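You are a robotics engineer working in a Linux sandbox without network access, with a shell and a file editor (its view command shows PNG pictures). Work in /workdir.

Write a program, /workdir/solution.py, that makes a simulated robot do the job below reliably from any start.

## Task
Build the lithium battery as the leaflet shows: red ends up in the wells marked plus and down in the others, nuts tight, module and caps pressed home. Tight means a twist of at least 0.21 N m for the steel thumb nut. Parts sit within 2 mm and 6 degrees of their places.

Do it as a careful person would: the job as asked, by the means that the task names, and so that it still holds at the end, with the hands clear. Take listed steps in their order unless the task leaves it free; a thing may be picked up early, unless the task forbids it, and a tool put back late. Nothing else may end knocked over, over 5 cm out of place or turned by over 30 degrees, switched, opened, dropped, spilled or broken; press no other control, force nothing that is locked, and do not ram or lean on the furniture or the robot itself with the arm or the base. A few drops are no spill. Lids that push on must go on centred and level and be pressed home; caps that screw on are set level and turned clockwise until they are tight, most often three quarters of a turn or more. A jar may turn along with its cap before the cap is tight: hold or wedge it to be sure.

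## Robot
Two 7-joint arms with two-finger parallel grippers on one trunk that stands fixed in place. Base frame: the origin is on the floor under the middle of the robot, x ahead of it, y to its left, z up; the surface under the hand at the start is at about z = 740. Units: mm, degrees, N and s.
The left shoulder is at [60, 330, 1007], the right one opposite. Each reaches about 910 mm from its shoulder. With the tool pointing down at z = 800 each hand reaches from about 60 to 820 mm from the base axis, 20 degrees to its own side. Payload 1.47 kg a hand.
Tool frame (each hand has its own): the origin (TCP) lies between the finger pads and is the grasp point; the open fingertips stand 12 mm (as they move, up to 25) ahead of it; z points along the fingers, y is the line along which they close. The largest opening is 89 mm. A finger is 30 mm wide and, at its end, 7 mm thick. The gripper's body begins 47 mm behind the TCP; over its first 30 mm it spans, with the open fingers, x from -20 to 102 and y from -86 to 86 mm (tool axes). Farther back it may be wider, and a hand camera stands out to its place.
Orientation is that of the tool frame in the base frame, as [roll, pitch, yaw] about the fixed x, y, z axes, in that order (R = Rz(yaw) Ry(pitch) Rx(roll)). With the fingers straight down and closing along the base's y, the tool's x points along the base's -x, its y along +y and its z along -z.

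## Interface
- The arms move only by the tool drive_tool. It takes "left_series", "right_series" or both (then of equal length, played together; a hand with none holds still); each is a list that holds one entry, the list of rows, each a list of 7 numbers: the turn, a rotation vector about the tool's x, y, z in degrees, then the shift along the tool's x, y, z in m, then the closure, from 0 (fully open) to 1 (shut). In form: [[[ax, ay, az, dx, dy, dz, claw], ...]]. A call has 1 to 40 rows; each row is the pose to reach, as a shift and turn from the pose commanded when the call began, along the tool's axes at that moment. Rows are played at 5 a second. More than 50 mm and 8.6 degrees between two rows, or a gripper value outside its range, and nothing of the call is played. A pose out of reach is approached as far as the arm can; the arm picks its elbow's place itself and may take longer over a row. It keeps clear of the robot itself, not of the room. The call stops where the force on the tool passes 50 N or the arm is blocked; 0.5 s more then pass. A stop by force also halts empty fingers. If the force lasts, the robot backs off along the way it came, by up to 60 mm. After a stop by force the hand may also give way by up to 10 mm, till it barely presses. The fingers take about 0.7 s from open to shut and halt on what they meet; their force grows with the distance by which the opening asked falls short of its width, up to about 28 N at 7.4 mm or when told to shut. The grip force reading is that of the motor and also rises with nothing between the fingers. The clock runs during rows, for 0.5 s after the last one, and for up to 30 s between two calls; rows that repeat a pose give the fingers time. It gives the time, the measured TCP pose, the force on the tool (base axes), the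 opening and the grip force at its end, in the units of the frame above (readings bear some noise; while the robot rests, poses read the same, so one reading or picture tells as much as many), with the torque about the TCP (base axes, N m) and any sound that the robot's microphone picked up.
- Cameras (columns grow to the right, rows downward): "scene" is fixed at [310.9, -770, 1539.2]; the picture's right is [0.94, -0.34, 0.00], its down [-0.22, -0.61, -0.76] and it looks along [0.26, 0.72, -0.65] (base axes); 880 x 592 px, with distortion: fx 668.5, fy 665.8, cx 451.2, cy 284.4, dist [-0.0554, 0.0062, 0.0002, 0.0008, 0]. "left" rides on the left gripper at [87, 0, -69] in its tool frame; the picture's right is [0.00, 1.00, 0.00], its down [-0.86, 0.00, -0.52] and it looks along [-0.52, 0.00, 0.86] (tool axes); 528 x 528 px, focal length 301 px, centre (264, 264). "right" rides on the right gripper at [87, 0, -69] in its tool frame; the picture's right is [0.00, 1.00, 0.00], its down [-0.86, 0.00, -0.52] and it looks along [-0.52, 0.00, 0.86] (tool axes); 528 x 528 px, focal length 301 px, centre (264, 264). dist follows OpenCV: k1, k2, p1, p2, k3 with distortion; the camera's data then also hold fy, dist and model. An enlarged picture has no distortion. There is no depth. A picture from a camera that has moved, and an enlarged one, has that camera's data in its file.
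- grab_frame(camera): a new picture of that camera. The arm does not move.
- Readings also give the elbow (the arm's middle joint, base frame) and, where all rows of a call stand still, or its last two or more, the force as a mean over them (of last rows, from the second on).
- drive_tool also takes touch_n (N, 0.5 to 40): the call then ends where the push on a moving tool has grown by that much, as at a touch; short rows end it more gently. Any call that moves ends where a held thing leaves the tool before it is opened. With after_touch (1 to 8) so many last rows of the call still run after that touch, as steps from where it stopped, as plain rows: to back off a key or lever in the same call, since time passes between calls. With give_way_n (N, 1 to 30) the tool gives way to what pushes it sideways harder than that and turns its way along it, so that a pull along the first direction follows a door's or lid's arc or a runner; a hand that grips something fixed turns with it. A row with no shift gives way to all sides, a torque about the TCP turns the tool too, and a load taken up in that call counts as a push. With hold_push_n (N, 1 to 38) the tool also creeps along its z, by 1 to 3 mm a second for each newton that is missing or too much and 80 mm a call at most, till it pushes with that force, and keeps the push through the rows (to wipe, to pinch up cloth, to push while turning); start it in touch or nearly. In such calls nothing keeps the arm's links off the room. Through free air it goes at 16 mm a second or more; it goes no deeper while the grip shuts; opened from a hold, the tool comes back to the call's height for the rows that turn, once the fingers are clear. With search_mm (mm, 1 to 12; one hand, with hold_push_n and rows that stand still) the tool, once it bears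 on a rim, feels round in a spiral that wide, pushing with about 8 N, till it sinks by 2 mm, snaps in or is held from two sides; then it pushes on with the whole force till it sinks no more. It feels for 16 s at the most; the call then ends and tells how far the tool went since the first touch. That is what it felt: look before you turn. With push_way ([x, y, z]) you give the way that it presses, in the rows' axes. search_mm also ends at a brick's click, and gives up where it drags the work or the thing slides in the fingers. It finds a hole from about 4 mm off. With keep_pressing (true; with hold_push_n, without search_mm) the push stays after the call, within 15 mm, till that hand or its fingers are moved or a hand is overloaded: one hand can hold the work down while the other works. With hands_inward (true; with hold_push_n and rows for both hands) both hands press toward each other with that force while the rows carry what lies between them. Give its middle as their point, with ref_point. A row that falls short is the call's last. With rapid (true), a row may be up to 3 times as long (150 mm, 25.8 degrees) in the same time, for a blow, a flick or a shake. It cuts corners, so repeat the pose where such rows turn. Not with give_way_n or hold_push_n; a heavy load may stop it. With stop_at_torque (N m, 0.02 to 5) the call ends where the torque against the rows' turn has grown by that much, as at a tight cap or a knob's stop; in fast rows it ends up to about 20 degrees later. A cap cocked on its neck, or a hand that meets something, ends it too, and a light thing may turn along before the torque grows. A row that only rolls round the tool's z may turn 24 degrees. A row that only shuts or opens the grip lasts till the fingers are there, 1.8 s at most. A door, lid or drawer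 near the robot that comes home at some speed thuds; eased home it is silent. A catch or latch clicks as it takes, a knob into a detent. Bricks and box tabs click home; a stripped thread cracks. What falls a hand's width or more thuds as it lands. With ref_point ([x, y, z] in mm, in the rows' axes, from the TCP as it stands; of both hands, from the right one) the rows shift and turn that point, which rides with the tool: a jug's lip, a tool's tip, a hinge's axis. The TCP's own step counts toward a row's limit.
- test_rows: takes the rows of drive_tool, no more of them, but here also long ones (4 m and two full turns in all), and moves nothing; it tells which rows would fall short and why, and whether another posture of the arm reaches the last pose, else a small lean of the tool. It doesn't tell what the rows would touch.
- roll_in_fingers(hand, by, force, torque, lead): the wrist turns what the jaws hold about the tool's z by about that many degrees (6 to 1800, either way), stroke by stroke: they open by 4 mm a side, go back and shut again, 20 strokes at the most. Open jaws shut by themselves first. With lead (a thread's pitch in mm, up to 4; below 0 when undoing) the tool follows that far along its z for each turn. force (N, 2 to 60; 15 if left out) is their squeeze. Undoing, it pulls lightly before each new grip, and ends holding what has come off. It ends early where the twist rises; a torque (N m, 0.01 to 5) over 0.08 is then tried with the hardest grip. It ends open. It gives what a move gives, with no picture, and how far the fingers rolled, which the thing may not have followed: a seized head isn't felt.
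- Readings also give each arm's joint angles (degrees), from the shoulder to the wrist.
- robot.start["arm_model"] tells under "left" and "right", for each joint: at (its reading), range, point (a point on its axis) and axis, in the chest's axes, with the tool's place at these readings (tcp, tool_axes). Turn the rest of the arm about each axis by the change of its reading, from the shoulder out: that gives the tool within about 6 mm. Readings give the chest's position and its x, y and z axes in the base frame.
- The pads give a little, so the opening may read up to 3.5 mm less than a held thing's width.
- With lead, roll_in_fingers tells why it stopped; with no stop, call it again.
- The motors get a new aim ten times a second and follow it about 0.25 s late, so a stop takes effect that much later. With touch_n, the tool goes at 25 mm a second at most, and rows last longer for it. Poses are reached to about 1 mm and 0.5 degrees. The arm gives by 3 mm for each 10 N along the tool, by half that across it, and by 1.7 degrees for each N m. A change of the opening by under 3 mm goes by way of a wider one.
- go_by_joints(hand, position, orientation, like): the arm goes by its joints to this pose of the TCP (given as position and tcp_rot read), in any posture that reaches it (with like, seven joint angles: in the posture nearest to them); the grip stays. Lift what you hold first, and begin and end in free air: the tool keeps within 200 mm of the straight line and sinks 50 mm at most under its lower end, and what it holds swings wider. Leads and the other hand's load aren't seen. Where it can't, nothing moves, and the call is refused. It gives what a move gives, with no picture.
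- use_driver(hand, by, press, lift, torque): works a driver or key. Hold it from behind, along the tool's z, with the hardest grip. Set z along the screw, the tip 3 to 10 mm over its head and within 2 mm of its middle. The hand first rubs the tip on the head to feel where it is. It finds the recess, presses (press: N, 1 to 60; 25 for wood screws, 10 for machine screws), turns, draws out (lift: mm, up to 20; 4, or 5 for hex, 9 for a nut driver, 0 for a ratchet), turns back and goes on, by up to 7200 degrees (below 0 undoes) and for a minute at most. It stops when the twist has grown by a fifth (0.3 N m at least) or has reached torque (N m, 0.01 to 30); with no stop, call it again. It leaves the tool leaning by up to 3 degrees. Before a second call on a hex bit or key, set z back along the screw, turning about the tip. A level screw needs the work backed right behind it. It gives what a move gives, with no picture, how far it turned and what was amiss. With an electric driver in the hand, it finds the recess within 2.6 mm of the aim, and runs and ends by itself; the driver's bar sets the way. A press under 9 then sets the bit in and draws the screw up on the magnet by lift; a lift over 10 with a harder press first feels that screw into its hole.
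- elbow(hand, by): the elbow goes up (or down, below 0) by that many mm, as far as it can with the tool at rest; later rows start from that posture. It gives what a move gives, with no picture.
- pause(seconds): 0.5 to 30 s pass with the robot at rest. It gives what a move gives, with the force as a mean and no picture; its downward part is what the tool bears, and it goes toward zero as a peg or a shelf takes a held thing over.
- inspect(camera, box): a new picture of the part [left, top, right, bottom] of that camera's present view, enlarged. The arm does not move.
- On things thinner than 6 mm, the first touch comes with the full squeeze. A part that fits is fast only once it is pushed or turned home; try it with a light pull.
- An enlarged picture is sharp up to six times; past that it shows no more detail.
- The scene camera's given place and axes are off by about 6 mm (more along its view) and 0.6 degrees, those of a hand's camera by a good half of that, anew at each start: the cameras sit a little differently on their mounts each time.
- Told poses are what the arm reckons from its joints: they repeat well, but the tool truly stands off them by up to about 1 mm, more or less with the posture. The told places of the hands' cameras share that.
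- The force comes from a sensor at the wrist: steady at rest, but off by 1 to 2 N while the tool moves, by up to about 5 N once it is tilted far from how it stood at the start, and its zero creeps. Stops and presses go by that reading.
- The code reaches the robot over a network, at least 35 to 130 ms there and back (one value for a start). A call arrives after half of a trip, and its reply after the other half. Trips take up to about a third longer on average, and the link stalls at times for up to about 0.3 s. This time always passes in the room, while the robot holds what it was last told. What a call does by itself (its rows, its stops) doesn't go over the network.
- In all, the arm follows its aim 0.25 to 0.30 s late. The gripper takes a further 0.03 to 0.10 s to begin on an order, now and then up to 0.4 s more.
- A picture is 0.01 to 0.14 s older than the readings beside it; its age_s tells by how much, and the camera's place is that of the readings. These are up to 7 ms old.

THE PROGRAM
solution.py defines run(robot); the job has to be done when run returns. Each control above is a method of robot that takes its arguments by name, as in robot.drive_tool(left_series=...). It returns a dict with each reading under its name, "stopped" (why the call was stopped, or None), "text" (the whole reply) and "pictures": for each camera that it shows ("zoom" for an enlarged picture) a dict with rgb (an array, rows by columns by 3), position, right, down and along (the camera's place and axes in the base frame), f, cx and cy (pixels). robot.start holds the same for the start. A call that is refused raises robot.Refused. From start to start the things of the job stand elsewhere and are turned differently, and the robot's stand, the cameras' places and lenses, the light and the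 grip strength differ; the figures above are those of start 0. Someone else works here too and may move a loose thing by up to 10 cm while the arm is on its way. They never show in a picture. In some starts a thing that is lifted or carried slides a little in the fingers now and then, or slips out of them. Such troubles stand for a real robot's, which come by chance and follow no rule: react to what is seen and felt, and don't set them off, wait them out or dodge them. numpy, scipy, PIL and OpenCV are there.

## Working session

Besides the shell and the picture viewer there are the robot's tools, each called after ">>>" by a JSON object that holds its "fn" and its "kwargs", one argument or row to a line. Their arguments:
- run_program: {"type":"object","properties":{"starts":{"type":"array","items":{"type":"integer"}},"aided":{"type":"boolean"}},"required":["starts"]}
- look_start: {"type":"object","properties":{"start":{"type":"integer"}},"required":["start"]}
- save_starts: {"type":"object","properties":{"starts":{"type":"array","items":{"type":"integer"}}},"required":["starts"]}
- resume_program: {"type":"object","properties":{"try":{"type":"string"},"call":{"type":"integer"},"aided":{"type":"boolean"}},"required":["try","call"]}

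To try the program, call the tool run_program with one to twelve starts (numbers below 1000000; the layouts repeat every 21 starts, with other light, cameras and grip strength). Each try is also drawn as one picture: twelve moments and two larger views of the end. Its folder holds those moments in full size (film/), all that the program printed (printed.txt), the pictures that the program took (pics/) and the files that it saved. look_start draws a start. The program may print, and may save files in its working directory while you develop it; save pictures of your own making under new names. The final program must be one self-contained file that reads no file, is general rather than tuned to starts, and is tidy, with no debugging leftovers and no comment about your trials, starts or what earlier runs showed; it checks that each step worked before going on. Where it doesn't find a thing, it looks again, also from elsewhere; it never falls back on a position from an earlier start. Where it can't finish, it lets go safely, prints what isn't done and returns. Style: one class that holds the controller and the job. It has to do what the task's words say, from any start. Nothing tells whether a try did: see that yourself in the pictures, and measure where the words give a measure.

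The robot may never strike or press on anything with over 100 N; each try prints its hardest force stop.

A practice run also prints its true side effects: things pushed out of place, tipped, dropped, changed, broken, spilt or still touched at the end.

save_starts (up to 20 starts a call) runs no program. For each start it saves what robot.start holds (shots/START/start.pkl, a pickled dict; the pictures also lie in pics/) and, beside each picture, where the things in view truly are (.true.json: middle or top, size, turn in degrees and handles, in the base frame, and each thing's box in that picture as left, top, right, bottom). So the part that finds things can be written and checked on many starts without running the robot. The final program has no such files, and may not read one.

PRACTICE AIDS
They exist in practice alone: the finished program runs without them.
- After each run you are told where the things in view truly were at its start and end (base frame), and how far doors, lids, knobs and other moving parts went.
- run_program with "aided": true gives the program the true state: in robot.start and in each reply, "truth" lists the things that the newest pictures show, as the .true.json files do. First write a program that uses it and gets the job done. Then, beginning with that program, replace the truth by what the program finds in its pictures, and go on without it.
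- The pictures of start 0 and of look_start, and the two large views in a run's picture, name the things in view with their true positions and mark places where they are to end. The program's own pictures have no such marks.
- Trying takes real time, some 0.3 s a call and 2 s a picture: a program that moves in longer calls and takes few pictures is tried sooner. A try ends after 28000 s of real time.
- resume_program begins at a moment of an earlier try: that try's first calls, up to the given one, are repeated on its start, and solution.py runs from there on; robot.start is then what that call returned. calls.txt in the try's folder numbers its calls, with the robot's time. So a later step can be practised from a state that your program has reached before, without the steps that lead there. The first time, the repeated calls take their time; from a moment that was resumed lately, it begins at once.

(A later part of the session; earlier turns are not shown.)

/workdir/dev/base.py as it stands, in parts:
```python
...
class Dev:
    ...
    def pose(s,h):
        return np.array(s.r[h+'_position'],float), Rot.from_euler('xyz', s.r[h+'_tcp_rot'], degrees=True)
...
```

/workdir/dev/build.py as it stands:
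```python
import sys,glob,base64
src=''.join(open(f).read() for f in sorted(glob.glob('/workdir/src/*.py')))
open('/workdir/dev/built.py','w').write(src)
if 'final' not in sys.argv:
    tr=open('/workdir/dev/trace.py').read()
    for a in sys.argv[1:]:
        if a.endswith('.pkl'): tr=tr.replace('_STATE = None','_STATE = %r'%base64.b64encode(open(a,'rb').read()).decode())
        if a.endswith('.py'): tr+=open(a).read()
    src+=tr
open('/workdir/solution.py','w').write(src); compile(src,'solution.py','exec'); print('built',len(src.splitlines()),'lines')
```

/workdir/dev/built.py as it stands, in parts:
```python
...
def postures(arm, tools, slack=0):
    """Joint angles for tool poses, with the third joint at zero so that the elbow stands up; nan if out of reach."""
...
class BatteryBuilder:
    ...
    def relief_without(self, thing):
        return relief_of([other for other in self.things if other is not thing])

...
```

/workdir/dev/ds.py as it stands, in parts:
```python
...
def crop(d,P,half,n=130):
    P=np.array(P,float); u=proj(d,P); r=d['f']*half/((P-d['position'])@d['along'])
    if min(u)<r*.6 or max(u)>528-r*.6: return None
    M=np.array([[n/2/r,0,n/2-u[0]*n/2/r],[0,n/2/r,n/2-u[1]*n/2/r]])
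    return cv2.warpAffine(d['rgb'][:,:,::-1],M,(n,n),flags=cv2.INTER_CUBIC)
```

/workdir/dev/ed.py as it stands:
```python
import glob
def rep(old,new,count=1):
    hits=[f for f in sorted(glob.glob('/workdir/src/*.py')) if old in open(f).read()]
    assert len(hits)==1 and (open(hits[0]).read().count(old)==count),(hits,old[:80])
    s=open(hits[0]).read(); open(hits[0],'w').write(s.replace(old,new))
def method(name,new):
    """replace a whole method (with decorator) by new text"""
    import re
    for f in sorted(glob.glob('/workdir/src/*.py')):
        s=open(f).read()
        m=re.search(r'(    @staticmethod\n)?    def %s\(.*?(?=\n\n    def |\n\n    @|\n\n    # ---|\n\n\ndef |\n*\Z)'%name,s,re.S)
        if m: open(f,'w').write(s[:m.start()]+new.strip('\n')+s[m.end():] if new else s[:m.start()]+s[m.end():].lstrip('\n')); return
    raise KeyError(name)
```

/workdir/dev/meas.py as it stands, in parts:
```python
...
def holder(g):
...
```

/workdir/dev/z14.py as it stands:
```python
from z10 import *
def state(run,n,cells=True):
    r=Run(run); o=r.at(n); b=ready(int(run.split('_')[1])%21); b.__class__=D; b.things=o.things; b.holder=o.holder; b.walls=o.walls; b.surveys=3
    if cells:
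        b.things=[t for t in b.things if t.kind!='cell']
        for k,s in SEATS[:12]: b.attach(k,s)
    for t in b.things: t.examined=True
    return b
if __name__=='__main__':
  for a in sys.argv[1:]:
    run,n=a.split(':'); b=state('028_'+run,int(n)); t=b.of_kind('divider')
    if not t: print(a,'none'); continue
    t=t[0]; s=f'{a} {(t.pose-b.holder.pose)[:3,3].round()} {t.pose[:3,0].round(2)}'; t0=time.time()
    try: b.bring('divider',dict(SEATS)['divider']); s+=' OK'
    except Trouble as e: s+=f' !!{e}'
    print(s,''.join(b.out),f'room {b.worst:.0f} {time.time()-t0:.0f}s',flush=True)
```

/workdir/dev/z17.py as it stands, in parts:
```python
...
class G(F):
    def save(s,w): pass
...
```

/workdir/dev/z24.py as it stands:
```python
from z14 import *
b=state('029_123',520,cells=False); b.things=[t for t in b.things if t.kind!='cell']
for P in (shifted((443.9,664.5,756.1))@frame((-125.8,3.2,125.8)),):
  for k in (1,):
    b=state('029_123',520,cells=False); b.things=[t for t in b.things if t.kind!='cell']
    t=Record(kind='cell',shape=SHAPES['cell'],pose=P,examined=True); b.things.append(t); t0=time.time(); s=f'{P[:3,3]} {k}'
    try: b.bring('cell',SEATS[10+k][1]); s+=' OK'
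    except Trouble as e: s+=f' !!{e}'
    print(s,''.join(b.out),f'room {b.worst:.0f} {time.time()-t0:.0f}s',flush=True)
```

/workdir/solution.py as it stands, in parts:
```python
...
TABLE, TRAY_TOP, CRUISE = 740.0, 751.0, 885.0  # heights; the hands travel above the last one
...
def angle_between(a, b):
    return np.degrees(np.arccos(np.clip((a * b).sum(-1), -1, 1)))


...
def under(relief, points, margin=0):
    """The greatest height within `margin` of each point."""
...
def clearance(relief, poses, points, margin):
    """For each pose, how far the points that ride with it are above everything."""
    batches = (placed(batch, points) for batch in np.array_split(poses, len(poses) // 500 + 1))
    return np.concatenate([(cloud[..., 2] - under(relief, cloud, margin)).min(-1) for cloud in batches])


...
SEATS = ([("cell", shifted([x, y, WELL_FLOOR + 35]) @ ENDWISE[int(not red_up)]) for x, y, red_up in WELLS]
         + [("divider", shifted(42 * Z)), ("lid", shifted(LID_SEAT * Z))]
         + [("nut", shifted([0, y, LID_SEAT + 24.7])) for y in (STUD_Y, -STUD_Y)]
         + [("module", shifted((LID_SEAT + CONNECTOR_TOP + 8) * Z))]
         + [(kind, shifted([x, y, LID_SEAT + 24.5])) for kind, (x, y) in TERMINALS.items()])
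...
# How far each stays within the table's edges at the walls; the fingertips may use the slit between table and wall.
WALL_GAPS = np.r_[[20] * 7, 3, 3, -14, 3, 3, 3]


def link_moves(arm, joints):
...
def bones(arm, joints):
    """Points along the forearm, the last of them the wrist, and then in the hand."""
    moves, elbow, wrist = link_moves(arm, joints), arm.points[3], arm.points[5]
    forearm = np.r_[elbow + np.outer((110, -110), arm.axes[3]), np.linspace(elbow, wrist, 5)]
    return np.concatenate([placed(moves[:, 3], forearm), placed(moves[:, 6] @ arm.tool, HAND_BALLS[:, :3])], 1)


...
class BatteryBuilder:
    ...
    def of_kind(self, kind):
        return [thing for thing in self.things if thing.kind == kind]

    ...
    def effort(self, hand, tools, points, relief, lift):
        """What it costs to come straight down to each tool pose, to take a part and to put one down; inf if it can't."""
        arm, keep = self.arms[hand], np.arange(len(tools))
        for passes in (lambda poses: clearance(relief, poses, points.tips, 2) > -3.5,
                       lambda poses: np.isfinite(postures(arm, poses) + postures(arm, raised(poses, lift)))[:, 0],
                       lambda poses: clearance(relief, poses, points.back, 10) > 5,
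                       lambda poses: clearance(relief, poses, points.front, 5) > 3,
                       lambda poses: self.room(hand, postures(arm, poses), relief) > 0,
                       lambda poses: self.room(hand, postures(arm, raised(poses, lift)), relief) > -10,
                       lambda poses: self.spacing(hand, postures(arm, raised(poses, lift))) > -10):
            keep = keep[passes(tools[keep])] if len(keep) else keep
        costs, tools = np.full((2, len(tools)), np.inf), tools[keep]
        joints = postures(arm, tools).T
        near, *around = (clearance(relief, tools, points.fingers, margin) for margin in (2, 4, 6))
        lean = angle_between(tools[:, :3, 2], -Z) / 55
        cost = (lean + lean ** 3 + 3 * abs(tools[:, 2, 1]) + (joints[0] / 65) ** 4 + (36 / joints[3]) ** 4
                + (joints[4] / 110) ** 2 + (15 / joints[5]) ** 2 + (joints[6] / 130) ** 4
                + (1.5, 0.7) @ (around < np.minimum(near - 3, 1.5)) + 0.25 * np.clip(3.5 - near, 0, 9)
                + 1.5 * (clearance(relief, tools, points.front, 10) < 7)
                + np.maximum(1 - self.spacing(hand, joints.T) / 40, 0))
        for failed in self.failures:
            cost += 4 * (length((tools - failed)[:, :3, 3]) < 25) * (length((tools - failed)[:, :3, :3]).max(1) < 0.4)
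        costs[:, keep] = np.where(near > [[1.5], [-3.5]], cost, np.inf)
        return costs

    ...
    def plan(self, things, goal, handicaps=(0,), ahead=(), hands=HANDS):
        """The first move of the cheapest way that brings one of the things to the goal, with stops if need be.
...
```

View /workdir/view/a.png

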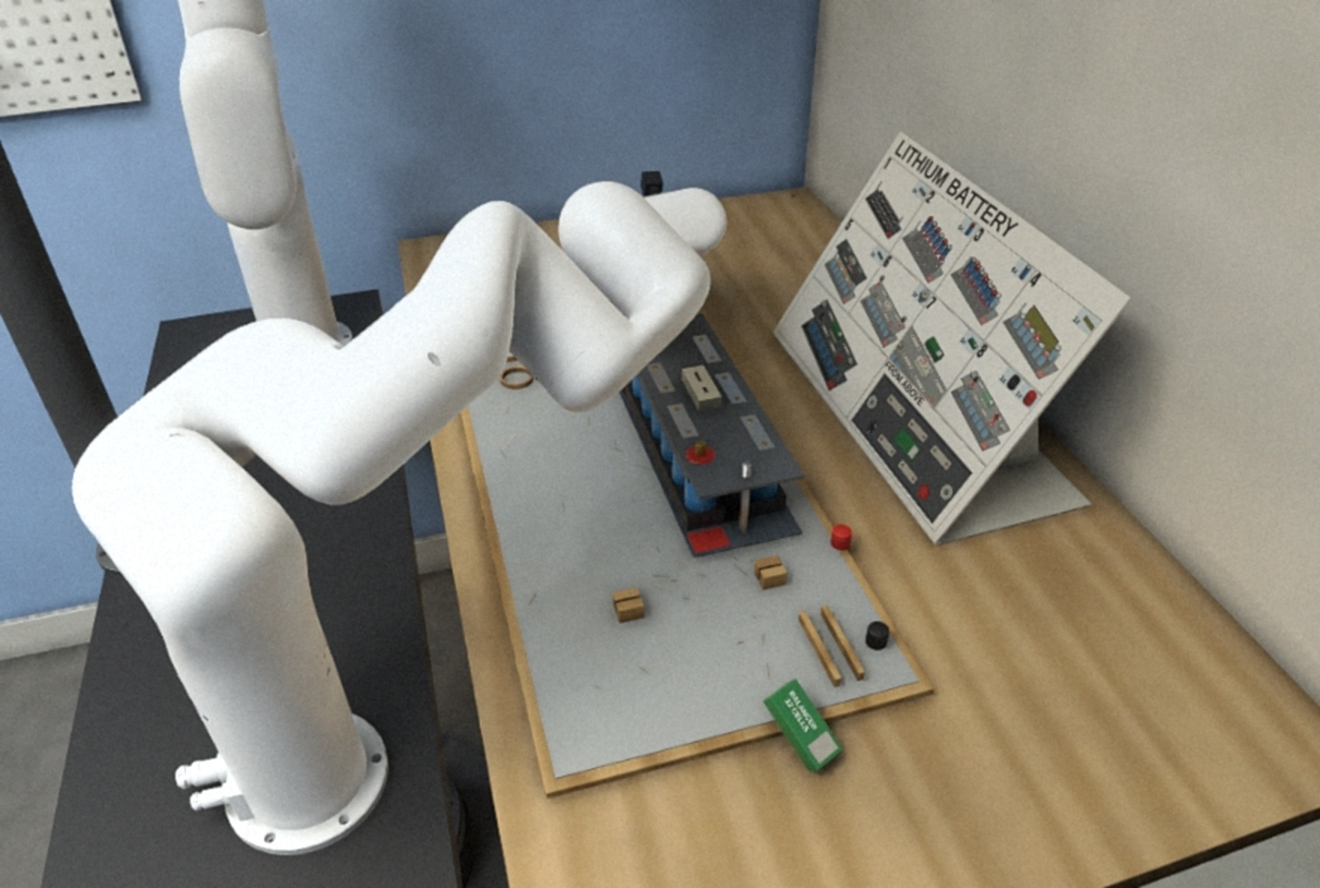

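```bash
cd /workdir/dev && cat > e54.py <<'EOF'
from ed import *
rep('''        lean = angle_between(tools[:, :3, 2], -Z) / 55
''','''        lean, forearm = angle_between(tools[:, :3, 2], -Z) / 55, bones(arm, joints.T)[:, 4:6]
        tops = under(relief, forearm, 45)
        looming = np.clip(tops + FOREARM_BULGE - forearm[..., 2], 0, 30) * (tops > TABLE + 80)
''')
rep('''                + 1.5 * (clearance(relief, tools, points.front, 10) < 7)
''','''                + 1.5 * (clearance(relief, tools, points.front, 10) < 7) + looming.max(1) / 10
''')
rep('''WALL_GAPS = np.r_[[20] * 7, 3, 3, -14, 3, 3, 3]
''','''WALL_GAPS = np.r_[[20] * 7, 3, 3, -14, 3, 3, 3]
FOREARM_BULGE = 150.0  # how far the forearm may reach below the line from elbow to wrist
''')
EOF
python3 e54.py; python3 -c "import off"; cat > z28.py <<'EOF'
from z14 import *
import glob,re
ns=sorted(int(re.findall(r'state(\d+)',p)[0]) for p in glob.glob('/workdir/runs/030_start203/state*.pkl')); n=max(k for k in ns if k<=446)
b=state('030_203',n); t0=time.time()
t=min(b.of_kind('nut'),key=lambda t:t.pose[1,3]); print(n,t.pose[:3,3].round(),t.pose[2,2].round(2),len(b.seated))
m=b.plan([t],b.holder.pose@SEATS[14][1]); print(m.hand,m.cost,m.end[:3,3].round(),angle_between((m.end@m.grip)[:3,2],-Z).round(),time.time()-t0)
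EOF
(timeout 45 python3 z28.py 2>&1 | tail -3) & timeout 45 python3 z24.py; wait; cd ../runs; for d in 030_*; do echo $d $(stat -c %y $d/solution.py $d/v6.jpg $d/trace.txt $d/film.png | cut -c12-16); done
```

```text
431 [ 396. -415.  753.] 0.0 12
right 18.28096140241199 [444. 413. 751.] 60.0 1.8407316207885742
[443.9 664.5 756.1] 1 OK  l30/0w70h2.2> [l w70 at[ 6. 15. -0.] lean30] l60/30 [l w32 at[-14.   0.  25.] lean60] room 2 8s
030_start189 04:54 04:54 05:55 00:00
030_start190 04:54 04:54 06:05 00:00
030_start192 04:53 04:53 05:32 00:00
030_start194 04:54 04:54 05:47 00:00
030_start196 04:53 04:53 05:57 00:00
030_start197 04:54 04:54 06:00 00:00
030_start199 04:54 04:54 05:47 00:00
030_start203 04:54 04:54 05:55 00:00
030_start204 04:54 04:54 05:53 00:00
030_start206 04:53 04:53 05:51 00:00
030_start207 04:53 04:53 05:49 00:00
030_start209 04:54 04:54 05:45 00:00
```

```bash
cd /workdir/dev && cat >> z28.py <<'EOF'
arm=b.arms[m.hand]; rel=b.relief_without(t)
for P in (m.start,m.end):
    j=postures(arm,(P@m.grip)[None]); f=bones(arm,j)[0,4:7]; print(j.round(),f.round().tolist(),(f[:,2]-under(rel,f,45)).round(),(f[:,2]-under(rel,f,90)).round())
EOF
timeout 45 python3 z28.py 2>&1 | tail -3; cat > e55.py <<'EOF'
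from ed import *
rep('''        tops = under(relief, forearm, 45)
        looming = np.clip(tops + FOREARM_BULGE - forearm[..., 2], 0, 30) * (tops > TABLE + 80)
''','''        tops = under(relief, forearm, 45)
        looming = np.maximum(tops + FOREARM_BULGE - forearm[..., 2], 0) * (tops > TABLE + 80)
''')
EOF
python3 e55.py; python3 -c "import off"; timeout 45 python3 z28.py 2>&1 | tail -3
```

```text
right 18.28096140241199 [444. 413. 751.] 60.0 1.7787494659423828
[[-32.   6.   0. 149.  52.  44.   9.]] [[222.0, -429.0, 1155.0], [268.0, -458.0, 1085.0], [314.0, -486.0, 1016.0]] [403. 345. 276.] [403. 333. 264.]
[[ 68.  71.   0.  56. -91.  33. 113.]] [[227.0, 92.0, 983.0], [257.0, 167.0, 947.0], [286.0, 241.0, 911.0]] [231. 190. 155.] [226. 190. 154.]
right 18.28096140241199 [444. 413. 751.] 60.0 1.776867389678955
[[-32.   6.   0. 149.  52.  44.   9.]] [[222.0, -429.0, 1155.0], [268.0, -458.0, 1085.0], [314.0, -486.0, 1016.0]] [403. 345. 276.] [403. 333. 264.]
[[ 68.  71.   0.  56. -91.  33. 113.]] [[227.0, 92.0, 983.0], [257.0, 167.0, 947.0], [286.0, 241.0, 911.0]] [231. 190. 155.] [226. 190. 154.]
```

```bash
cd /workdir && python3 dev/build.py final && cp solution.py dev/final_032.py && cp -r src dev/src_032 && (cd dev && timeout 40 python3 z24.py) && tail -5 solution.py
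```

```text
built 1910 lines
[443.9 664.5 756.1] 1 OK  l30/0w70h2.2> [l w70 at[ 6. 15. -0.] lean30] l60/30 [l w32 at[-14.   0.  25.] lean60] room 2 8s
        self.attempt(self.get_clear, self.let_go, self.rest)


def run(robot):
    BatteryBuilder(robot).build()
```

>>> {"fn": "run_program", "kwargs": {
  "starts": [212,213,214,216,219,221,222,223,224,226]
}}

```text
start 212: the program ran to its end; ended at 1981 s after 1047 calls; force stops 0; side effects: none; picture: runs/032_start212/film.png
truly, at the start (base frame, mm): lithium cell middle [395.0, 319.0, 775.0], turned 33.0 degrees; lithium cell middle [273.0, 157.0, 775.0], turned 135.0 degrees; lithium cell middle [365.0, 112.0, 786.0], turned 25.0 degrees; lithium cell middle [431.0, 236.0, 786.0], turned -166.0 degrees; lithium cell middle [515.0, 303.0, 775.0], turned 116.0 degrees; lithium cell middle [431.0, 112.0, 786.0], turned 51.0 degrees; lithium cell middle [299.0, 245.0, 786.0], turned -116.0 degrees; lithium cell middle [497.0, 174.0, 786.0], turned 44.0 degrees; lithium cell middle [497.0, 112.0, 786.0], turned -51.0 degrees; lithium cell middle [334.0, 303.0, 775.0], turned -33.0 degrees; lithium cell middle [563.0, 174.0, 786.0], turned -3.0 degrees; lithium cell middle [648.0, 122.0, 775.0], turned -90.0 degrees; cell divider middle [470.0, -289.0, 784.0], turned 0.0 degrees; contact lid middle [375.0, -89.0, 765.0], turned -90.0 degrees; steel thumb nut middle [417.0, -461.0, 752.0], turned 163.0 degrees; steel thumb nut middle [612.0, -467.0, 751.0], turned 137.0 degrees
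truly, at the end (base frame, mm): lithium cell middle [496.0, -188.0, 795.0], turned -65.0 degrees; lithium cell middle [491.0, -108.0, 795.0], turned 90.0 degrees; lithium cell middle [494.0, -148.0, 795.0], turned -10.0 degrees; lithium cell middle [489.0, -69.0, 795.0], turned 104.0 degrees; lithium cell middle [555.0, -65.0, 795.0], turned 29.0 degrees; lithium cell middle [484.0, 11.0, 795.0], turned 50.0 degrees; lithium cell middle [560.0, -145.0, 795.0], turned 146.0 degrees; lithium cell middle [557.0, -105.0, 795.0], turned -17.0 degrees; lithium cell middle [552.0, -24.0, 795.0], turned -3.0 degrees; lithium cell middle [486.0, -29.0, 795.0], turned -138.0 degrees; lithium cell middle [562.0, -184.0, 795.0], turned 94.0 degrees; lithium cell middle [549.0, 16.0, 795.0], turned -82.0 degrees; contact lid middle [523.0, -87.0, 836.0], turned -86.0 degrees; steel thumb nut middle [514.0, 50.0, 845.0], turned -61.0 degrees; steel thumb nut middle [531.0, -223.0, 845.0], turned -120.0 degrees; balancer module middle [523.0, -87.0, 852.0], turned -86.0 degrees
Trouble: the cell hangs askew in the fingers
Trouble: the cell slipped out of the fingers
Trouble: the cell hangs askew in the fingers
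Trouble: the nut is not where it was

start 213: the program ran to its end; ended at 1458 s after 830 calls; force stops 0; side effects: none; picture: runs/032_start213/film.png
truly, at the start (base frame, mm): lithium cell middle [560.0, 383.0, 756.0], turned -180.0 degrees; lithium cell middle [575.0, 250.0, 786.0], turned -136.0 degrees; lithium cell middle [315.0, 162.0, 786.0], turned 25.0 degrees; lithium cell middle [381.0, 286.0, 786.0], turned -166.0 degrees; lithium cell middle [253.0, 228.0, 786.0], turned 144.0 degrees; lithium cell middle [381.0, 162.0, 786.0], turned 51.0 degrees; lithium cell middle [610.0, 91.0, 775.0], turned -15.0 degrees; lithium cell middle [447.0, 224.0, 786.0], turned 44.0 degrees; lithium cell middle [447.0, 162.0, 786.0], turned -51.0 degrees; lithium cell middle [405.0, 360.0, 775.0], turned -85.0 degrees; lithium cell middle [513.0, 224.0, 786.0], turned -3.0 degrees; lithium cell middle [332.0, 355.0, 775.0], turned 22.0 degrees; cell divider middle [420.0, -239.0, 784.0], turned 0.0 degrees; contact lid middle [325.0, -39.0, 765.0], turned -90.0 degrees; steel thumb nut middle [370.0, -451.0, 751.0], turned 17.0 degrees; steel thumb nut middle [612.0, -102.0, 751.0], turned 75.0 degrees
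truly, at the end (base frame, mm): lithium cell middle [453.0, -138.0, 795.0], turned 63.0 degrees; lithium cell middle [519.0, -19.0, 795.0], turned 142.0 degrees; lithium cell middle [452.0, -99.0, 795.0], turned -84.0 degrees; lithium cell middle [453.0, 61.0, 795.0], turned -173.0 degrees; lithium cell middle [452.0, -19.0, 795.0], turned -58.0 degrees; lithium cell middle [519.0, 61.0, 795.0], turned -19.0 degrees; lithium cell middle [518.0, -60.0, 795.0], turned 10.0 degrees; lithium cell middle [518.0, -139.0, 795.0], turned -115.0 degrees; lithium cell middle [453.0, 21.0, 795.0], turned 150.0 degrees; lithium cell middle [519.0, 21.0, 795.0], turned -85.0 degrees; lithium cell middle [519.0, -99.0, 795.0], turned -79.0 degrees; contact lid middle [485.0, -39.0, 836.0], turned -90.0 degrees; steel thumb nut middle [485.0, -176.0, 845.0], turned 173.0 degrees; steel thumb nut middle [485.0, 98.0, 845.0], turned 179.0 degrees; balancer module middle [485.0, -39.0, 851.0], turned -90.0 degrees; red terminal cap middle [452.0, -137.0, 846.0], turned -147.0 degrees

start 214: the program ran to its end; ended at 1680 s after 987 calls; force stops 0; side effects: none; picture: runs/032_start214/film.png
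truly, at the start (base frame, mm): lithium cell middle [723.0, 149.0, 786.0], turned -103.0 degrees; lithium cell middle [540.0, 370.0, 775.0], turned 180.0 degrees; lithium cell middle [465.0, 162.0, 786.0], turned 25.0 degrees; lithium cell middle [531.0, 286.0, 786.0], turned -166.0 degrees; lithium cell middle [373.0, 134.0, 775.0], turned 80.0 degrees; lithium cell middle [531.0, 162.0, 786.0], turned 51.0 degrees; lithium cell middle [780.0, 78.0, 756.0], turned -90.0 degrees; lithium cell middle [597.0, 224.0, 786.0], turned 44.0 degrees; lithium cell middle [597.0, 162.0, 786.0], turned -51.0 degrees; lithium cell middle [728.0, 304.0, 786.0], turned -63.0 degrees; lithium cell middle [663.0, 224.0, 786.0], turned -3.0 degrees; lithium cell middle [702.0, 369.0, 775.0], turned 10.0 degrees; cell divider middle [570.0, -239.0, 784.0], turned 0.0 degrees; contact lid middle [475.0, -39.0, 765.0], turned -90.0 degrees; steel thumb nut middle [760.0, -45.0, 751.0], turned -117.0 degrees; steel thumb nut middle [410.0, -286.0, 762.0], turned 177.0 degrees
truly, at the end (base frame, mm): lithium cell middle [603.0, -59.0, 795.0], turned 55.0 degrees; lithium cell middle [603.0, -19.0, 795.0], turned -91.0 degrees; lithium cell middle [602.0, -99.0, 795.0], turned -18.0 degrees; lithium cell middle [603.0, 61.0, 795.0], turned 45.0 degrees; lithium cell middle [603.0, -139.0, 795.0], turned -37.0 degrees; lithium cell middle [669.0, -59.0, 795.0], turned 18.0 degrees; lithium cell middle [669.0, -138.0, 795.0], turned 23.0 degrees; lithium cell middle [669.0, -19.0, 795.0], turned -135.0 degrees; lithium cell middle [603.0, 21.0, 795.0], turned -103.0 degrees; contact lid middle [635.0, -39.0, 836.0], turned -90.0 degrees; steel thumb nut middle [635.0, -176.0, 845.0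], turned -107.0 degrees; steel thumb nut middle [635.0, 98.0, 846.0], turned 80.0 degrees; balancer module middle [635.0, -39.0, 851.0], turned -90.0 degrees; red terminal cap middle [602.0, -137.0, 846.0], turned 13.0 degrees; black terminal cap middle [602.0, 59.0, 846.0], turned 4.0 degrees
Trouble: the cell slipped out of the fingers
Trouble: the nut slipped out of the fingers
Trouble: the module slipped out of the fingers

start 216: the program ran to its end; ended at 1442 s after 825 calls; force stops 0; side effects: none; picture: runs/032_start216/film.png
truly, at the start (base frame, mm): lithium cell middle [589.0, 331.0, 775.0], turned -7.0 degrees; lithium cell middle [551.0, 319.0, 756.0], turned 180.0 degrees; lithium cell middle [365.0, 112.0, 786.0], turned 25.0 degrees; lithium cell middle [431.0, 236.0, 786.0], turned -166.0 degrees; lithium cell middle [676.0, 111.0, 756.0], turned -91.0 degrees; lithium cell middle [431.0, 112.0, 786.0], turned 51.0 degrees; lithium cell middle [351.0, 303.0, 775.0], turned 33.0 degrees; lithium cell middle [497.0, 174.0, 786.0], turned 44.0 degrees; lithium cell middle [497.0, 112.0, 786.0], turned -51.0 degrees; lithium cell middle [446.0, 314.0, 775.0], turned 37.0 degrees; lithium cell middle [563.0, 174.0, 786.0], turned -3.0 degrees; lithium cell middle [623.0, 163.0, 786.0], turned -84.0 degrees; cell divider middle [470.0, -289.0, 784.0], turned 0.0 degrees; contact lid middle [375.0, -89.0, 765.0], turned -90.0 degrees; steel thumb nut middle [273.0, -236.0, 754.0], turned 91.0 degrees; steel thumb nut middle [625.0, -235.0, 762.0], turned -38.0 degrees
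truly, at the end (base frame, mm): lithium cell middle [568.0, -70.0, 795.0], turned -90.0 degrees; lithium cell middle [502.0, -109.0, 795.0], turned 63.0 degrees; lithium cell middle [502.0, -149.0, 795.0], turned -92.0 degrees; lithium cell middle [502.0, -70.0, 795.0], turned 100.0 degrees; lithium cell middle [502.0, -189.0, 795.0], turned 124.0 degrees; lithium cell middle [503.0, 11.0, 795.0], turned 31.0 degrees; lithium cell middle [568.0, -149.0, 795.0], turned -102.0 degrees; lithium cell middle [568.0, -110.0, 795.0], turned 10.0 degrees; lithium cell middle [567.0, -189.0, 795.0], turned 31.0 degrees; lithium cell middle [502.0, -29.0, 795.0], turned -102.0 degrees; lithium cell middle [568.0, -30.0, 795.0], turned -70.0 degrees; lithium cell middle [568.0, 11.0, 795.0], turned -85.0 degrees; cell divider middle [535.0, -90.0, 793.0], turned 90.0 degrees; contact lid middle [535.0, -89.0, 836.0], turned -90.0 degrees; steel thumb nut middle [534.0, -226.0, 845.0], turned -163.0 degrees; steel thumb nut middle [535.0, 48.0, 845.0], turned 120.0 degrees
Trouble: the nut is not where it was

start 219: the program ran to its end; ended at 1205 s after 720 calls; force stops 0; side effects: none; picture: runs/032_start219/film.png
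truly, at the start (base frame, mm): lithium cell middle [374.0, 304.0, 786.0], turned -127.0 degrees; lithium cell middle [486.0, 364.0, 775.0], turned 97.0 degrees; lithium cell middle [415.0, 162.0, 786.0], turned 25.0 degrees; lithium cell middle [481.0, 286.0, 786.0], turned -166.0 degrees; lithium cell middle [704.0, 281.0, 775.0], turned 150.0 degrees; lithium cell middle [481.0, 162.0, 786.0], turned 51.0 degrees; lithium cell middle [587.0, 364.0, 775.0], turned 73.0 degrees; lithium cell middle [547.0, 224.0, 786.0], turned 44.0 degrees; lithium cell middle [547.0, 162.0, 786.0], turned -51.0 degrees; lithium cell middle [728.0, 191.0, 756.0], turned 90.0 degrees; lithium cell middle [613.0, 224.0, 786.0], turned -3.0 degrees; lithium cell middle [700.0, 127.0, 775.0], turned -27.0 degrees; cell divider middle [520.0, -239.0, 784.0], turned 0.0 degrees; contact lid middle [425.0, -39.0, 765.0], turned -90.0 degrees; steel thumb nut middle [382.0, -413.0, 751.0], turned -82.0 degrees; steel thumb nut middle [689.0, -237.0, 751.0], turned -117.0 degrees
truly, at the end (base frame, mm): lithium cell middle [552.0, -60.0, 795.0], turned 108.0 degrees; lithium cell middle [552.0, 20.0, 795.0], turned -42.0 degrees; lithium cell middle [552.0, -99.0, 795.0], turned -84.0 degrees; lithium cell middle [552.0, -19.0, 795.0], turned 93.0 degrees; lithium cell middle [618.0, -20.0, 795.0], turned 56.0 degrees; lithium cell middle [552.0, 61.0, 795.0], turned 24.0 degrees; lithium cell middle [618.0, -100.0, 795.0], turned -61.0 degrees; lithium cell middle [618.0, -60.0, 795.0], turned -1.0 degrees; lithium cell middle [618.0, -139.0, 795.0], turned 34.0 degrees; lithium cell middle [552.0, -139.0, 795.0], turned 57.0 degrees; lithium cell middle [618.0, 21.0, 795.0],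 turned -89.0 degrees; lithium cell middle [618.0, 61.0, 795.0], turned -35.0 degrees; contact lid middle [585.0, -39.0, 836.0], turned -90.0 degrees; steel thumb nut middle [585.0, -176.0, 845.0], turned -26.0 degrees; steel thumb nut middle [585.0, 98.0, 846.0], turned 105.0 degrees; balancer module middle [585.0, -39.0, 851.0], turned -90.0 degrees

start 221: the program ran to its end; ended at 1329 s after 771 calls; force stops 0; side effects: none; picture: runs/032_start221/film.png
truly, at the start (base frame, mm): lithium cell middle [318.0, 257.0, 775.0], turned 12.0 degrees; lithium cell middle [340.0, 349.0, 775.0], turned -8.0 degrees; lithium cell middle [415.0, 162.0, 786.0], turned 25.0 degrees; lithium cell middle [481.0, 286.0, 786.0], turned -166.0 degrees; lithium cell middle [572.0, 356.0, 775.0], turned 2.0 degrees; lithium cell middle [481.0, 162.0, 786.0], turned 51.0 degrees; lithium cell middle [708.0, 154.0, 775.0], turned 50.0 degrees; lithium cell middle [547.0, 224.0, 786.0], turned 44.0 degrees; lithium cell middle [547.0, 162.0, 786.0], turned -51.0 degrees; lithium cell middle [492.0, 340.0, 775.0], turned 171.0 degrees; lithium cell middle [613.0, 224.0, 786.0], turned -3.0 degrees; lithium cell middle [320.0, 197.0, 775.0], turned 54.0 degrees; cell divider middle [520.0, -239.0, 784.0], turned 0.0 degrees; contact lid middle [425.0, -39.0, 765.0], turned -90.0 degrees; steel thumb nut middle [369.0, -363.0, 762.0], turned -106.0 degrees; steel thumb nut middle [469.0, -461.0, 751.0], turned 171.0 degrees
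truly, at the end (base frame, mm): lithium cell middle [552.0, -59.0, 795.0], turned -87.0 degrees; lithium cell middle [552.0, -139.0, 795.0], turned -35.0 degrees; lithium cell middle [552.0, -18.0, 795.0], turned -1.0 degrees; lithium cell middle [551.0, -99.0, 795.0], turned 84.0 degrees; lithium cell middle [618.0, -19.0, 795.0], turned -92.0 degrees; lithium cell middle [553.0, 62.0, 795.0], turned 46.0 degrees; lithium cell middle [619.0, 61.0, 795.0], turned 53.0 degrees; lithium cell middle [618.0, -59.0, 795.0], turned 9.0 degrees; lithium cell middle [617.0, -139.0, 795.0], turned 34.0 degrees; lithium cell middle [618.0, -99.0, 795.0], turned 25.0 degrees; lithium cell middle [618.0, 21.0, 795.0], turned -71.0 degrees; lithium cell middle [552.0, 22.0, 795.0], turned 20.0 degrees; contact lid middle [585.0, -39.0, 836.0], turned -90.0 degrees; steel thumb nut middle [584.0, -176.0, 845.0], turned -39.0 degrees; steel thumb nut middle [585.0, 98.0, 845.0], turned -42.0 degrees; balancer module middle [585.0, -39.0, 851.0], turned -90.0 degrees

start 222: the program ran to its end; ended at 1123 s after 671 calls; force stops 0; side effects: none; picture: runs/032_start222/film.png
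truly, at the start (base frame, mm): lithium cell middle [538.0, 372.0, 775.0], turned -75.0 degrees; lithium cell middle [360.0, 215.0, 786.0], turned -69.0 degrees; lithium cell middle [415.0, 162.0, 786.0], turned 25.0 degrees; lithium cell middle [481.0, 286.0, 786.0], turned -166.0 degrees; lithium cell middle [700.0, 102.0, 775.0], turned 40.0 degrees; lithium cell middle [481.0, 162.0, 786.0], turned 51.0 degrees; lithium cell middle [377.0, 281.0, 786.0], turned -163.0 degrees; lithium cell middle [547.0, 224.0, 786.0], turned 44.0 degrees; lithium cell middle [547.0, 162.0, 786.0], turned -51.0 degrees; lithium cell middle [597.0, 370.0, 775.0], turned 112.0 degrees; lithium cell middle [613.0, 224.0, 786.0], turned -3.0 degrees; lithium cell middle [674.0, 317.0, 786.0], turned 159.0 degrees; cell divider middle [520.0, -239.0, 784.0], turned 0.0 degrees; contact lid middle [425.0, -39.0, 765.0], turned -90.0 degrees; steel thumb nut middle [651.0, -305.0, 762.0], turned -91.0 degrees; steel thumb nut middle [499.0, -363.0, 762.0], turned -120.0 degrees
truly, at the end (base frame, mm): lithium cell middle [553.0, -139.0, 795.0], turned -98.0 degrees; lithium cell middle [553.0, 21.0, 795.0], turned -110.0 degrees; lithium cell middle [553.0, 61.0, 795.0], turned -40.0 degrees; lithium cell middle [552.0, -99.0, 795.0], turned 89.0 degrees; lithium cell middle [619.0, 61.0, 795.0], turned 51.0 degrees; lithium cell middle [618.0, -138.0, 795.0], turned 103.0 degrees; lithium cell middle [552.0, -58.0, 795.0], turned 163.0 degrees; lithium cell middle [553.0, -19.0, 795.0], turned 44.0 degrees; lithium cell middle [618.0, -60.0, 795.0], turned -97.0 degrees; lithium cell middle [619.0, -99.0, 795.0], turned 55.0 degrees; lithium cell middle [619.0, 21.0, 795.0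], turned -97.0 degrees; lithium cell middle [619.0, -19.0, 795.0], turned 69.0 degrees; cell divider middle [585.0, -39.0, 793.0], turned 90.0 degrees; contact lid middle [585.0, -39.0, 836.0], turned -90.0 degrees; steel thumb nut middle [585.0, 98.0, 845.0], turned 56.0 degrees; steel thumb nut middle [585.0, -176.0, 845.0], turned -58.0 degrees

start 223: the program ran to its end; ended at 1386 s after 826 calls; force stops 0; side effects: none; picture: runs/032_start223/film.png
truly, at the start (base frame, mm): lithium cell middle [473.0, 331.0, 786.0], turned 4.0 degrees; lithium cell middle [634.0, 427.0, 775.0], turned -78.0 degrees; lithium cell middle [515.0, 212.0, 786.0], turned 25.0 degrees; lithium cell middle [581.0, 336.0, 786.0], turned -166.0 degrees; lithium cell middle [571.0, 414.0, 775.0], turned 63.0 degrees; lithium cell middle [581.0, 212.0, 786.0], turned 51.0 degrees; lithium cell middle [797.0, 205.0, 775.0], turned -105.0 degrees; lithium cell middle [647.0, 274.0, 786.0], turned 44.0 degrees; lithium cell middle [647.0, 212.0, 786.0], turned -51.0 degrees; lithium cell middle [776.0, 406.0, 775.0], turned -99.0 degrees; lithium cell middle [713.0, 274.0, 786.0], turned -3.0 degrees; lithium cell middle [796.0, 23.0, 775.0], turned 125.0 degrees; cell divider middle [620.0, -189.0, 784.0], turned 0.0 degrees; contact lid middle [525.0, 11.0, 765.0], turned -90.0 degrees; steel thumb nut middle [449.0, -316.0, 762.0], turned 14.0 degrees; steel thumb nut middle [628.0, -266.0, 762.0], turned 79.0 degrees
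truly, at the end (base frame, mm): lithium cell middle [718.0, -48.0, 795.0], turned 11.0 degrees; lithium cell middle [652.0, 71.0, 795.0], turned -22.0 degrees; lithium cell middle [717.0, -9.0, 795.0], turned 34.0 degrees; lithium cell middle [652.0, 31.0, 795.0], turned -95.0 degrees; lithium cell middle [652.0, -9.0, 795.0], turned -62.0 degrees; lithium cell middle [718.0, -88.0, 795.0], turned 84.0 degrees; lithium cell middle [718.0, 111.0, 795.0], turned -132.0 degrees; lithium cell middle [652.0, -49.0, 795.0], turned -2.0 degrees; lithium cell middle [653.0, 112.0, 795.0], turned -55.0 degrees; lithium cell middle [652.0, -89.0, 795.0], turned -148.0 degrees; lithium cell middle [718.0, 71.0, 795.0], turned -45.0 degrees; lithium cell middle [718.0, 31.0, 795.0], turned 69.0 degrees; cell divider middle [685.0, 12.0, 793.0], turned 90.0 degrees; contact lid middle [685.0, 11.0, 836.0], turned -90.0 degrees; steel thumb nut middle [685.0, -126.0, 845.0], turned 74.0 degrees; balancer module middle [685.0, 11.0, 851.0], turned -90.0 degrees
Trouble: the cell slipped out of the fingers

start 224: the program ran to its end; ended at 2251 s after 1237 calls; force stops 0; side effects: none; picture: runs/032_start224/film.png
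truly, at the start (base frame, mm): lithium cell middle [279.0, 346.0, 775.0], turned 71.0 degrees; lithium cell middle [254.0, 272.0, 786.0], turned -94.0 degrees; lithium cell middle [315.0, 162.0, 786.0], turned 25.0 degrees; lithium cell middle [381.0, 286.0, 786.0], turned -166.0 degrees; lithium cell middle [608.0, 211.0, 775.0], turned -161.0 degrees; lithium cell middle [381.0, 162.0, 786.0], turned 51.0 degrees; lithium cell middle [485.0, 353.0, 775.0], turned 20.0 degrees; lithium cell middle [447.0, 224.0, 786.0], turned 44.0 degrees; lithium cell middle [447.0, 162.0, 786.0], turned -51.0 degrees; lithium cell middle [551.0, 284.0, 786.0], turned -21.0 degrees; lithium cell middle [513.0, 224.0, 786.0], turned -3.0 degrees; lithium cell middle [608.0, -17.0, 775.0], turned 142.0 degrees; cell divider middle [420.0, -239.0, 784.0], turned 0.0 degrees; contact lid middle [325.0, -39.0, 765.0], turned -90.0 degrees; steel thumb nut middle [591.0, -78.0, 753.0], turned -71.0 degrees; steel thumb nut middle [394.0, -417.0, 754.0], turned -179.0 degrees
truly, at the end (base frame, mm): lithium cell middle [452.0, -139.0, 795.0], turned -12.0 degrees; lithium cell middle [452.0, -59.0, 795.0], turned 153.0 degrees; lithium cell middle [452.0, -19.0, 795.0], turned -88.0 degrees; lithium cell middle [452.0, 61.0, 795.0], turned -147.0 degrees; lithium cell middle [518.0, -18.0, 795.0], turned 102.0 degrees; lithium cell middle [518.0, -58.0, 795.0], turned 92.0 degrees; lithium cell middle [452.0, 21.0, 795.0], turned -100.0 degrees; lithium cell middle [452.0, -99.0, 795.0], turned -76.0 degrees; lithium cell middle [518.0, 21.0, 795.0], turned -115.0 degrees; lithium cell middle [518.0, -99.0, 795.0], turned -111.0 degrees; lithium cell middle [517.0, -139.0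, 795.0], turned -131.0 degrees; lithium cell middle [518.0, 61.0, 795.0], turned 101.0 degrees; contact lid middle [485.0, -39.0, 836.0], turned -90.0 degrees; steel thumb nut middle [485.0, 99.0, 846.0], turned -165.0 degrees; steel thumb nut middle [484.0, -175.0, 845.0], turned -137.0 degrees; balancer module middle [485.0, -39.0, 852.0], turned -90.0 degrees
Trouble: the cell does not go into its place
Trouble: the cell does not go into its place
Trouble: the cell hangs askew in the fingers
Trouble: the nut slipped out of the fingers
Trouble: the nut is not where it was
Trouble: the nut slipped out of the fingers

start 226: the program ran to its end; ended at 1497 s after 886 calls; force stops 0; side effects: none; picture: runs/032_start226/film.png
truly, at the start (base frame, mm): lithium cell middle [573.0, 242.0, 786.0], turned 34.0 degrees; lithium cell middle [269.0, 356.0, 775.0], turned -7.0 degrees; lithium cell middle [315.0, 162.0, 786.0], turned 25.0 degrees; lithium cell middle [381.0, 286.0, 786.0], turned -166.0 degrees; lithium cell middle [384.0, 363.0, 775.0], turned -127.0 degrees; lithium cell middle [381.0, 162.0, 786.0], turned 51.0 degrees; lithium cell middle [504.0, 371.0, 775.0], turned 6.0 degrees; lithium cell middle [447.0, 224.0, 786.0], turned 44.0 degrees; lithium cell middle [447.0, 162.0, 786.0], turned -51.0 degrees; lithium cell middle [596.0, 154.0, 775.0], turned 152.0 degrees; lithium cell middle [513.0, 224.0, 786.0], turned -3.0 degrees; lithium cell middle [253.0, 170.0, 786.0], turned 5.0 degrees; cell divider middle [420.0, -239.0, 784.0], turned 0.0 degrees; contact lid middle [325.0, -39.0, 765.0], turned -90.0 degrees; steel thumb nut middle [228.0, -153.0, 751.0], turned 117.0 degrees; steel thumb nut middle [291.0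, -417.0, 751.0], turned 51.0 degrees
truly, at the end (base frame, mm): lithium cell middle [518.0, -19.0, 795.0], turned -51.0 degrees; lithium cell middle [452.0, -139.0, 795.0], turned -89.0 degrees; lithium cell middle [452.0, -99.0, 795.0], turned -91.0 degrees; lithium cell middle [452.0, -20.0, 795.0], turned 100.0 degrees; lithium cell middle [452.0, 21.0, 795.0], turned 78.0 degrees; lithium cell middle [518.0, 20.0, 795.0], turned 100.0 degrees; lithium cell middle [518.0, -99.0, 795.0], turned -95.0 degrees; lithium cell middle [453.0, 61.0, 795.0], turned 63.0 degrees; lithium cell middle [518.0, -139.0, 795.0], turned -97.0 degrees; lithium cell middle [519.0, 61.0, 795.0], turned -171.0 degrees; lithium cell middle [518.0, -59.0, 795.0], turned -85.0 degrees; lithium cell middle [452.0, -59.0, 795.0], turned -108.0 degrees; contact lid middle [485.0, -39.0, 836.0], turned -90.0 degrees; steel thumb nut middle [485.0, -176.0, 845.0], turned 163.0 degrees; steel thumb nut middle [485.0, 98.0, 845.0], turned -121.0 degrees; balancer module middle [485.0, -39.0, 851.0], turned -90.0 degrees
Trouble: the nut slipped out of the fingers
Trouble: the module slipped out of the fingers
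Trouble: the module is not where it was
```

```bash
cd /workdir && cmp solution.py dev/final_032.py && cmp solution.py runs/032_start212/solution.py && echo same && ls runs/032_start212 runs/032_start212/film && ls runs/032_start212/pics | tail -4 && tail -3 runs/032_start212/calls.txt && for d in runs/032_*; do echo $d slips $(grep -c slipped $d/printed.txt) askew $(grep -c askew $d/printed.txt) stopped $(grep -c Stopped $d/printed.txt); done; python3 -c "
from PIL import Image; print(Image.open('runs/032_start212/film.png').size)"
```

```text
same
runs/032_start212:
calls.txt
film
film.png
pics
printed.txt
solution.py

runs/032_start212/film:
00_0s.png
01_47s.png
02_111s.png
03_189s.png
04_306s.png
05_479s.png
06_668s.png
07_882s.png
08_1103s.png
09_1364s.png
10_1696s.png
11_1981s.png
983_zoom.json
983_zoom.png
984_zoom.json
984_zoom.png
1045 1979.0 s inspect
1046 1979.2 s inspect
1047 1981.3 s go_by_joints
runs/032_start212 slips 1 askew 2 stopped 0
runs/032_start213 slips 0 askew 0 stopped 0
runs/032_start214 slips 3 askew 0 stopped 0
runs/032_start216 slips 0 askew 0 stopped 0
runs/032_start219 slips 0 askew 0 stopped 0
runs/032_start221 slips 0 askew 0 stopped 0
runs/032_start222 slips 0 askew 0 stopped 0
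runs/032_start223 slips 1 askew 0 stopped 0
runs/032_start224 slips 2 askew 1 stopped 0
runs/032_start226 slips 2 askew 0 stopped 0
(1280, 1000)
```

View /workdir/runs/032_start212/film.png

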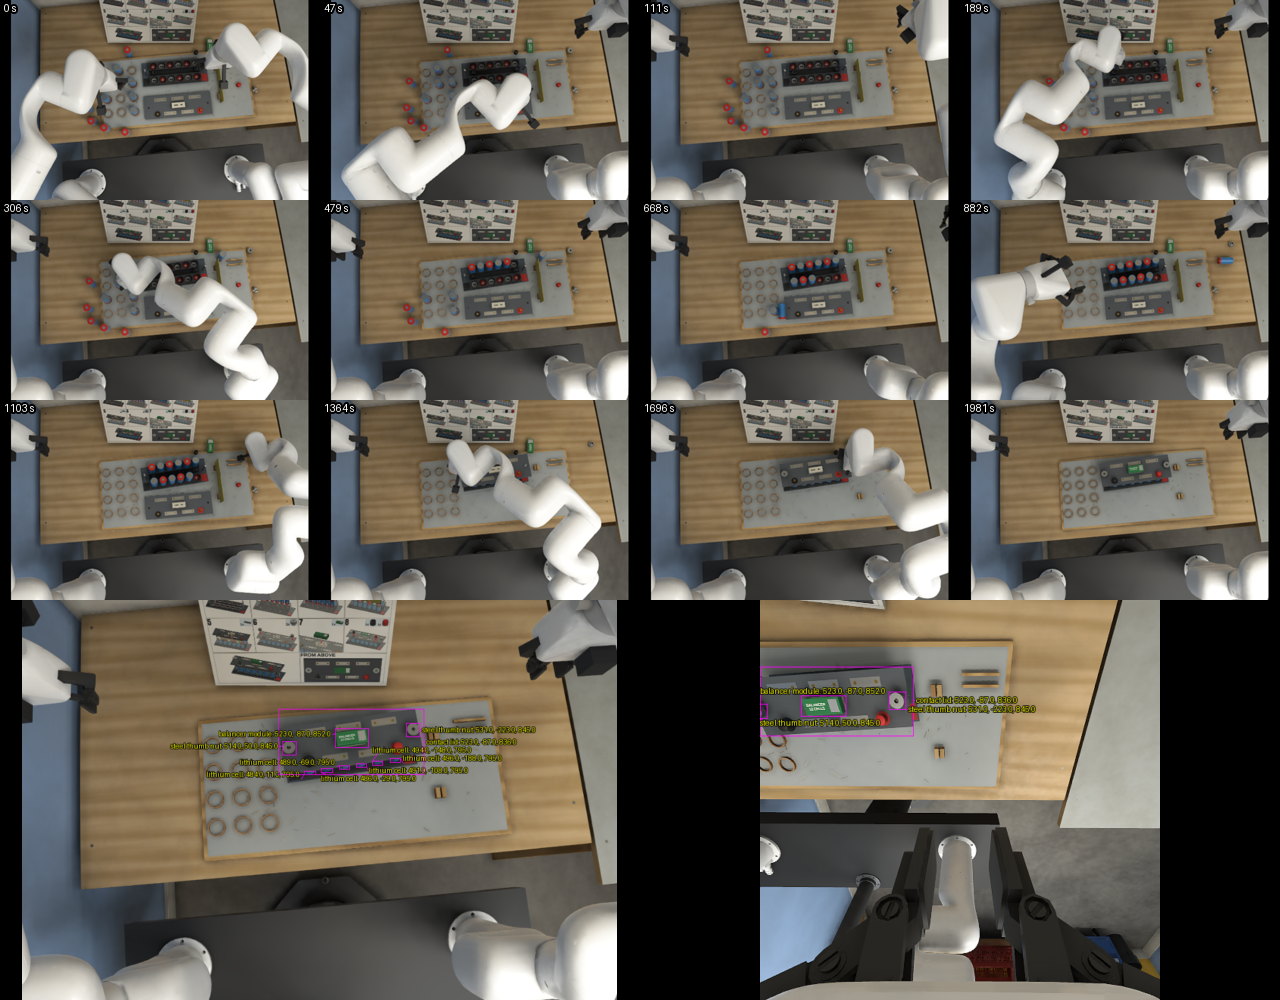

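```bash
cd /workdir && timeout 20 python3 - <<'EOF'
from PIL import Image, ImageDraw
import glob
S=Image.new('RGB',(1600,900))
for i,d in enumerate(sorted(glob.glob('runs/032_*'))):
    im=Image.open(sorted(glob.glob(d+'/film/11_*'))[0]).convert('RGB'); w,h=im.size
    c=im.crop((int(.27*w),int(.1*h),int(.82*w),int(.72*h))).resize((400,300),Image.LANCZOS)
    ImageDraw.Draw(c).text((4,4),d[-3:],fill='yellow'); S.paste(c,(i%4*400,i//4*300))
S.save('view/a.png')
EOF
```

```text
(no output)
```

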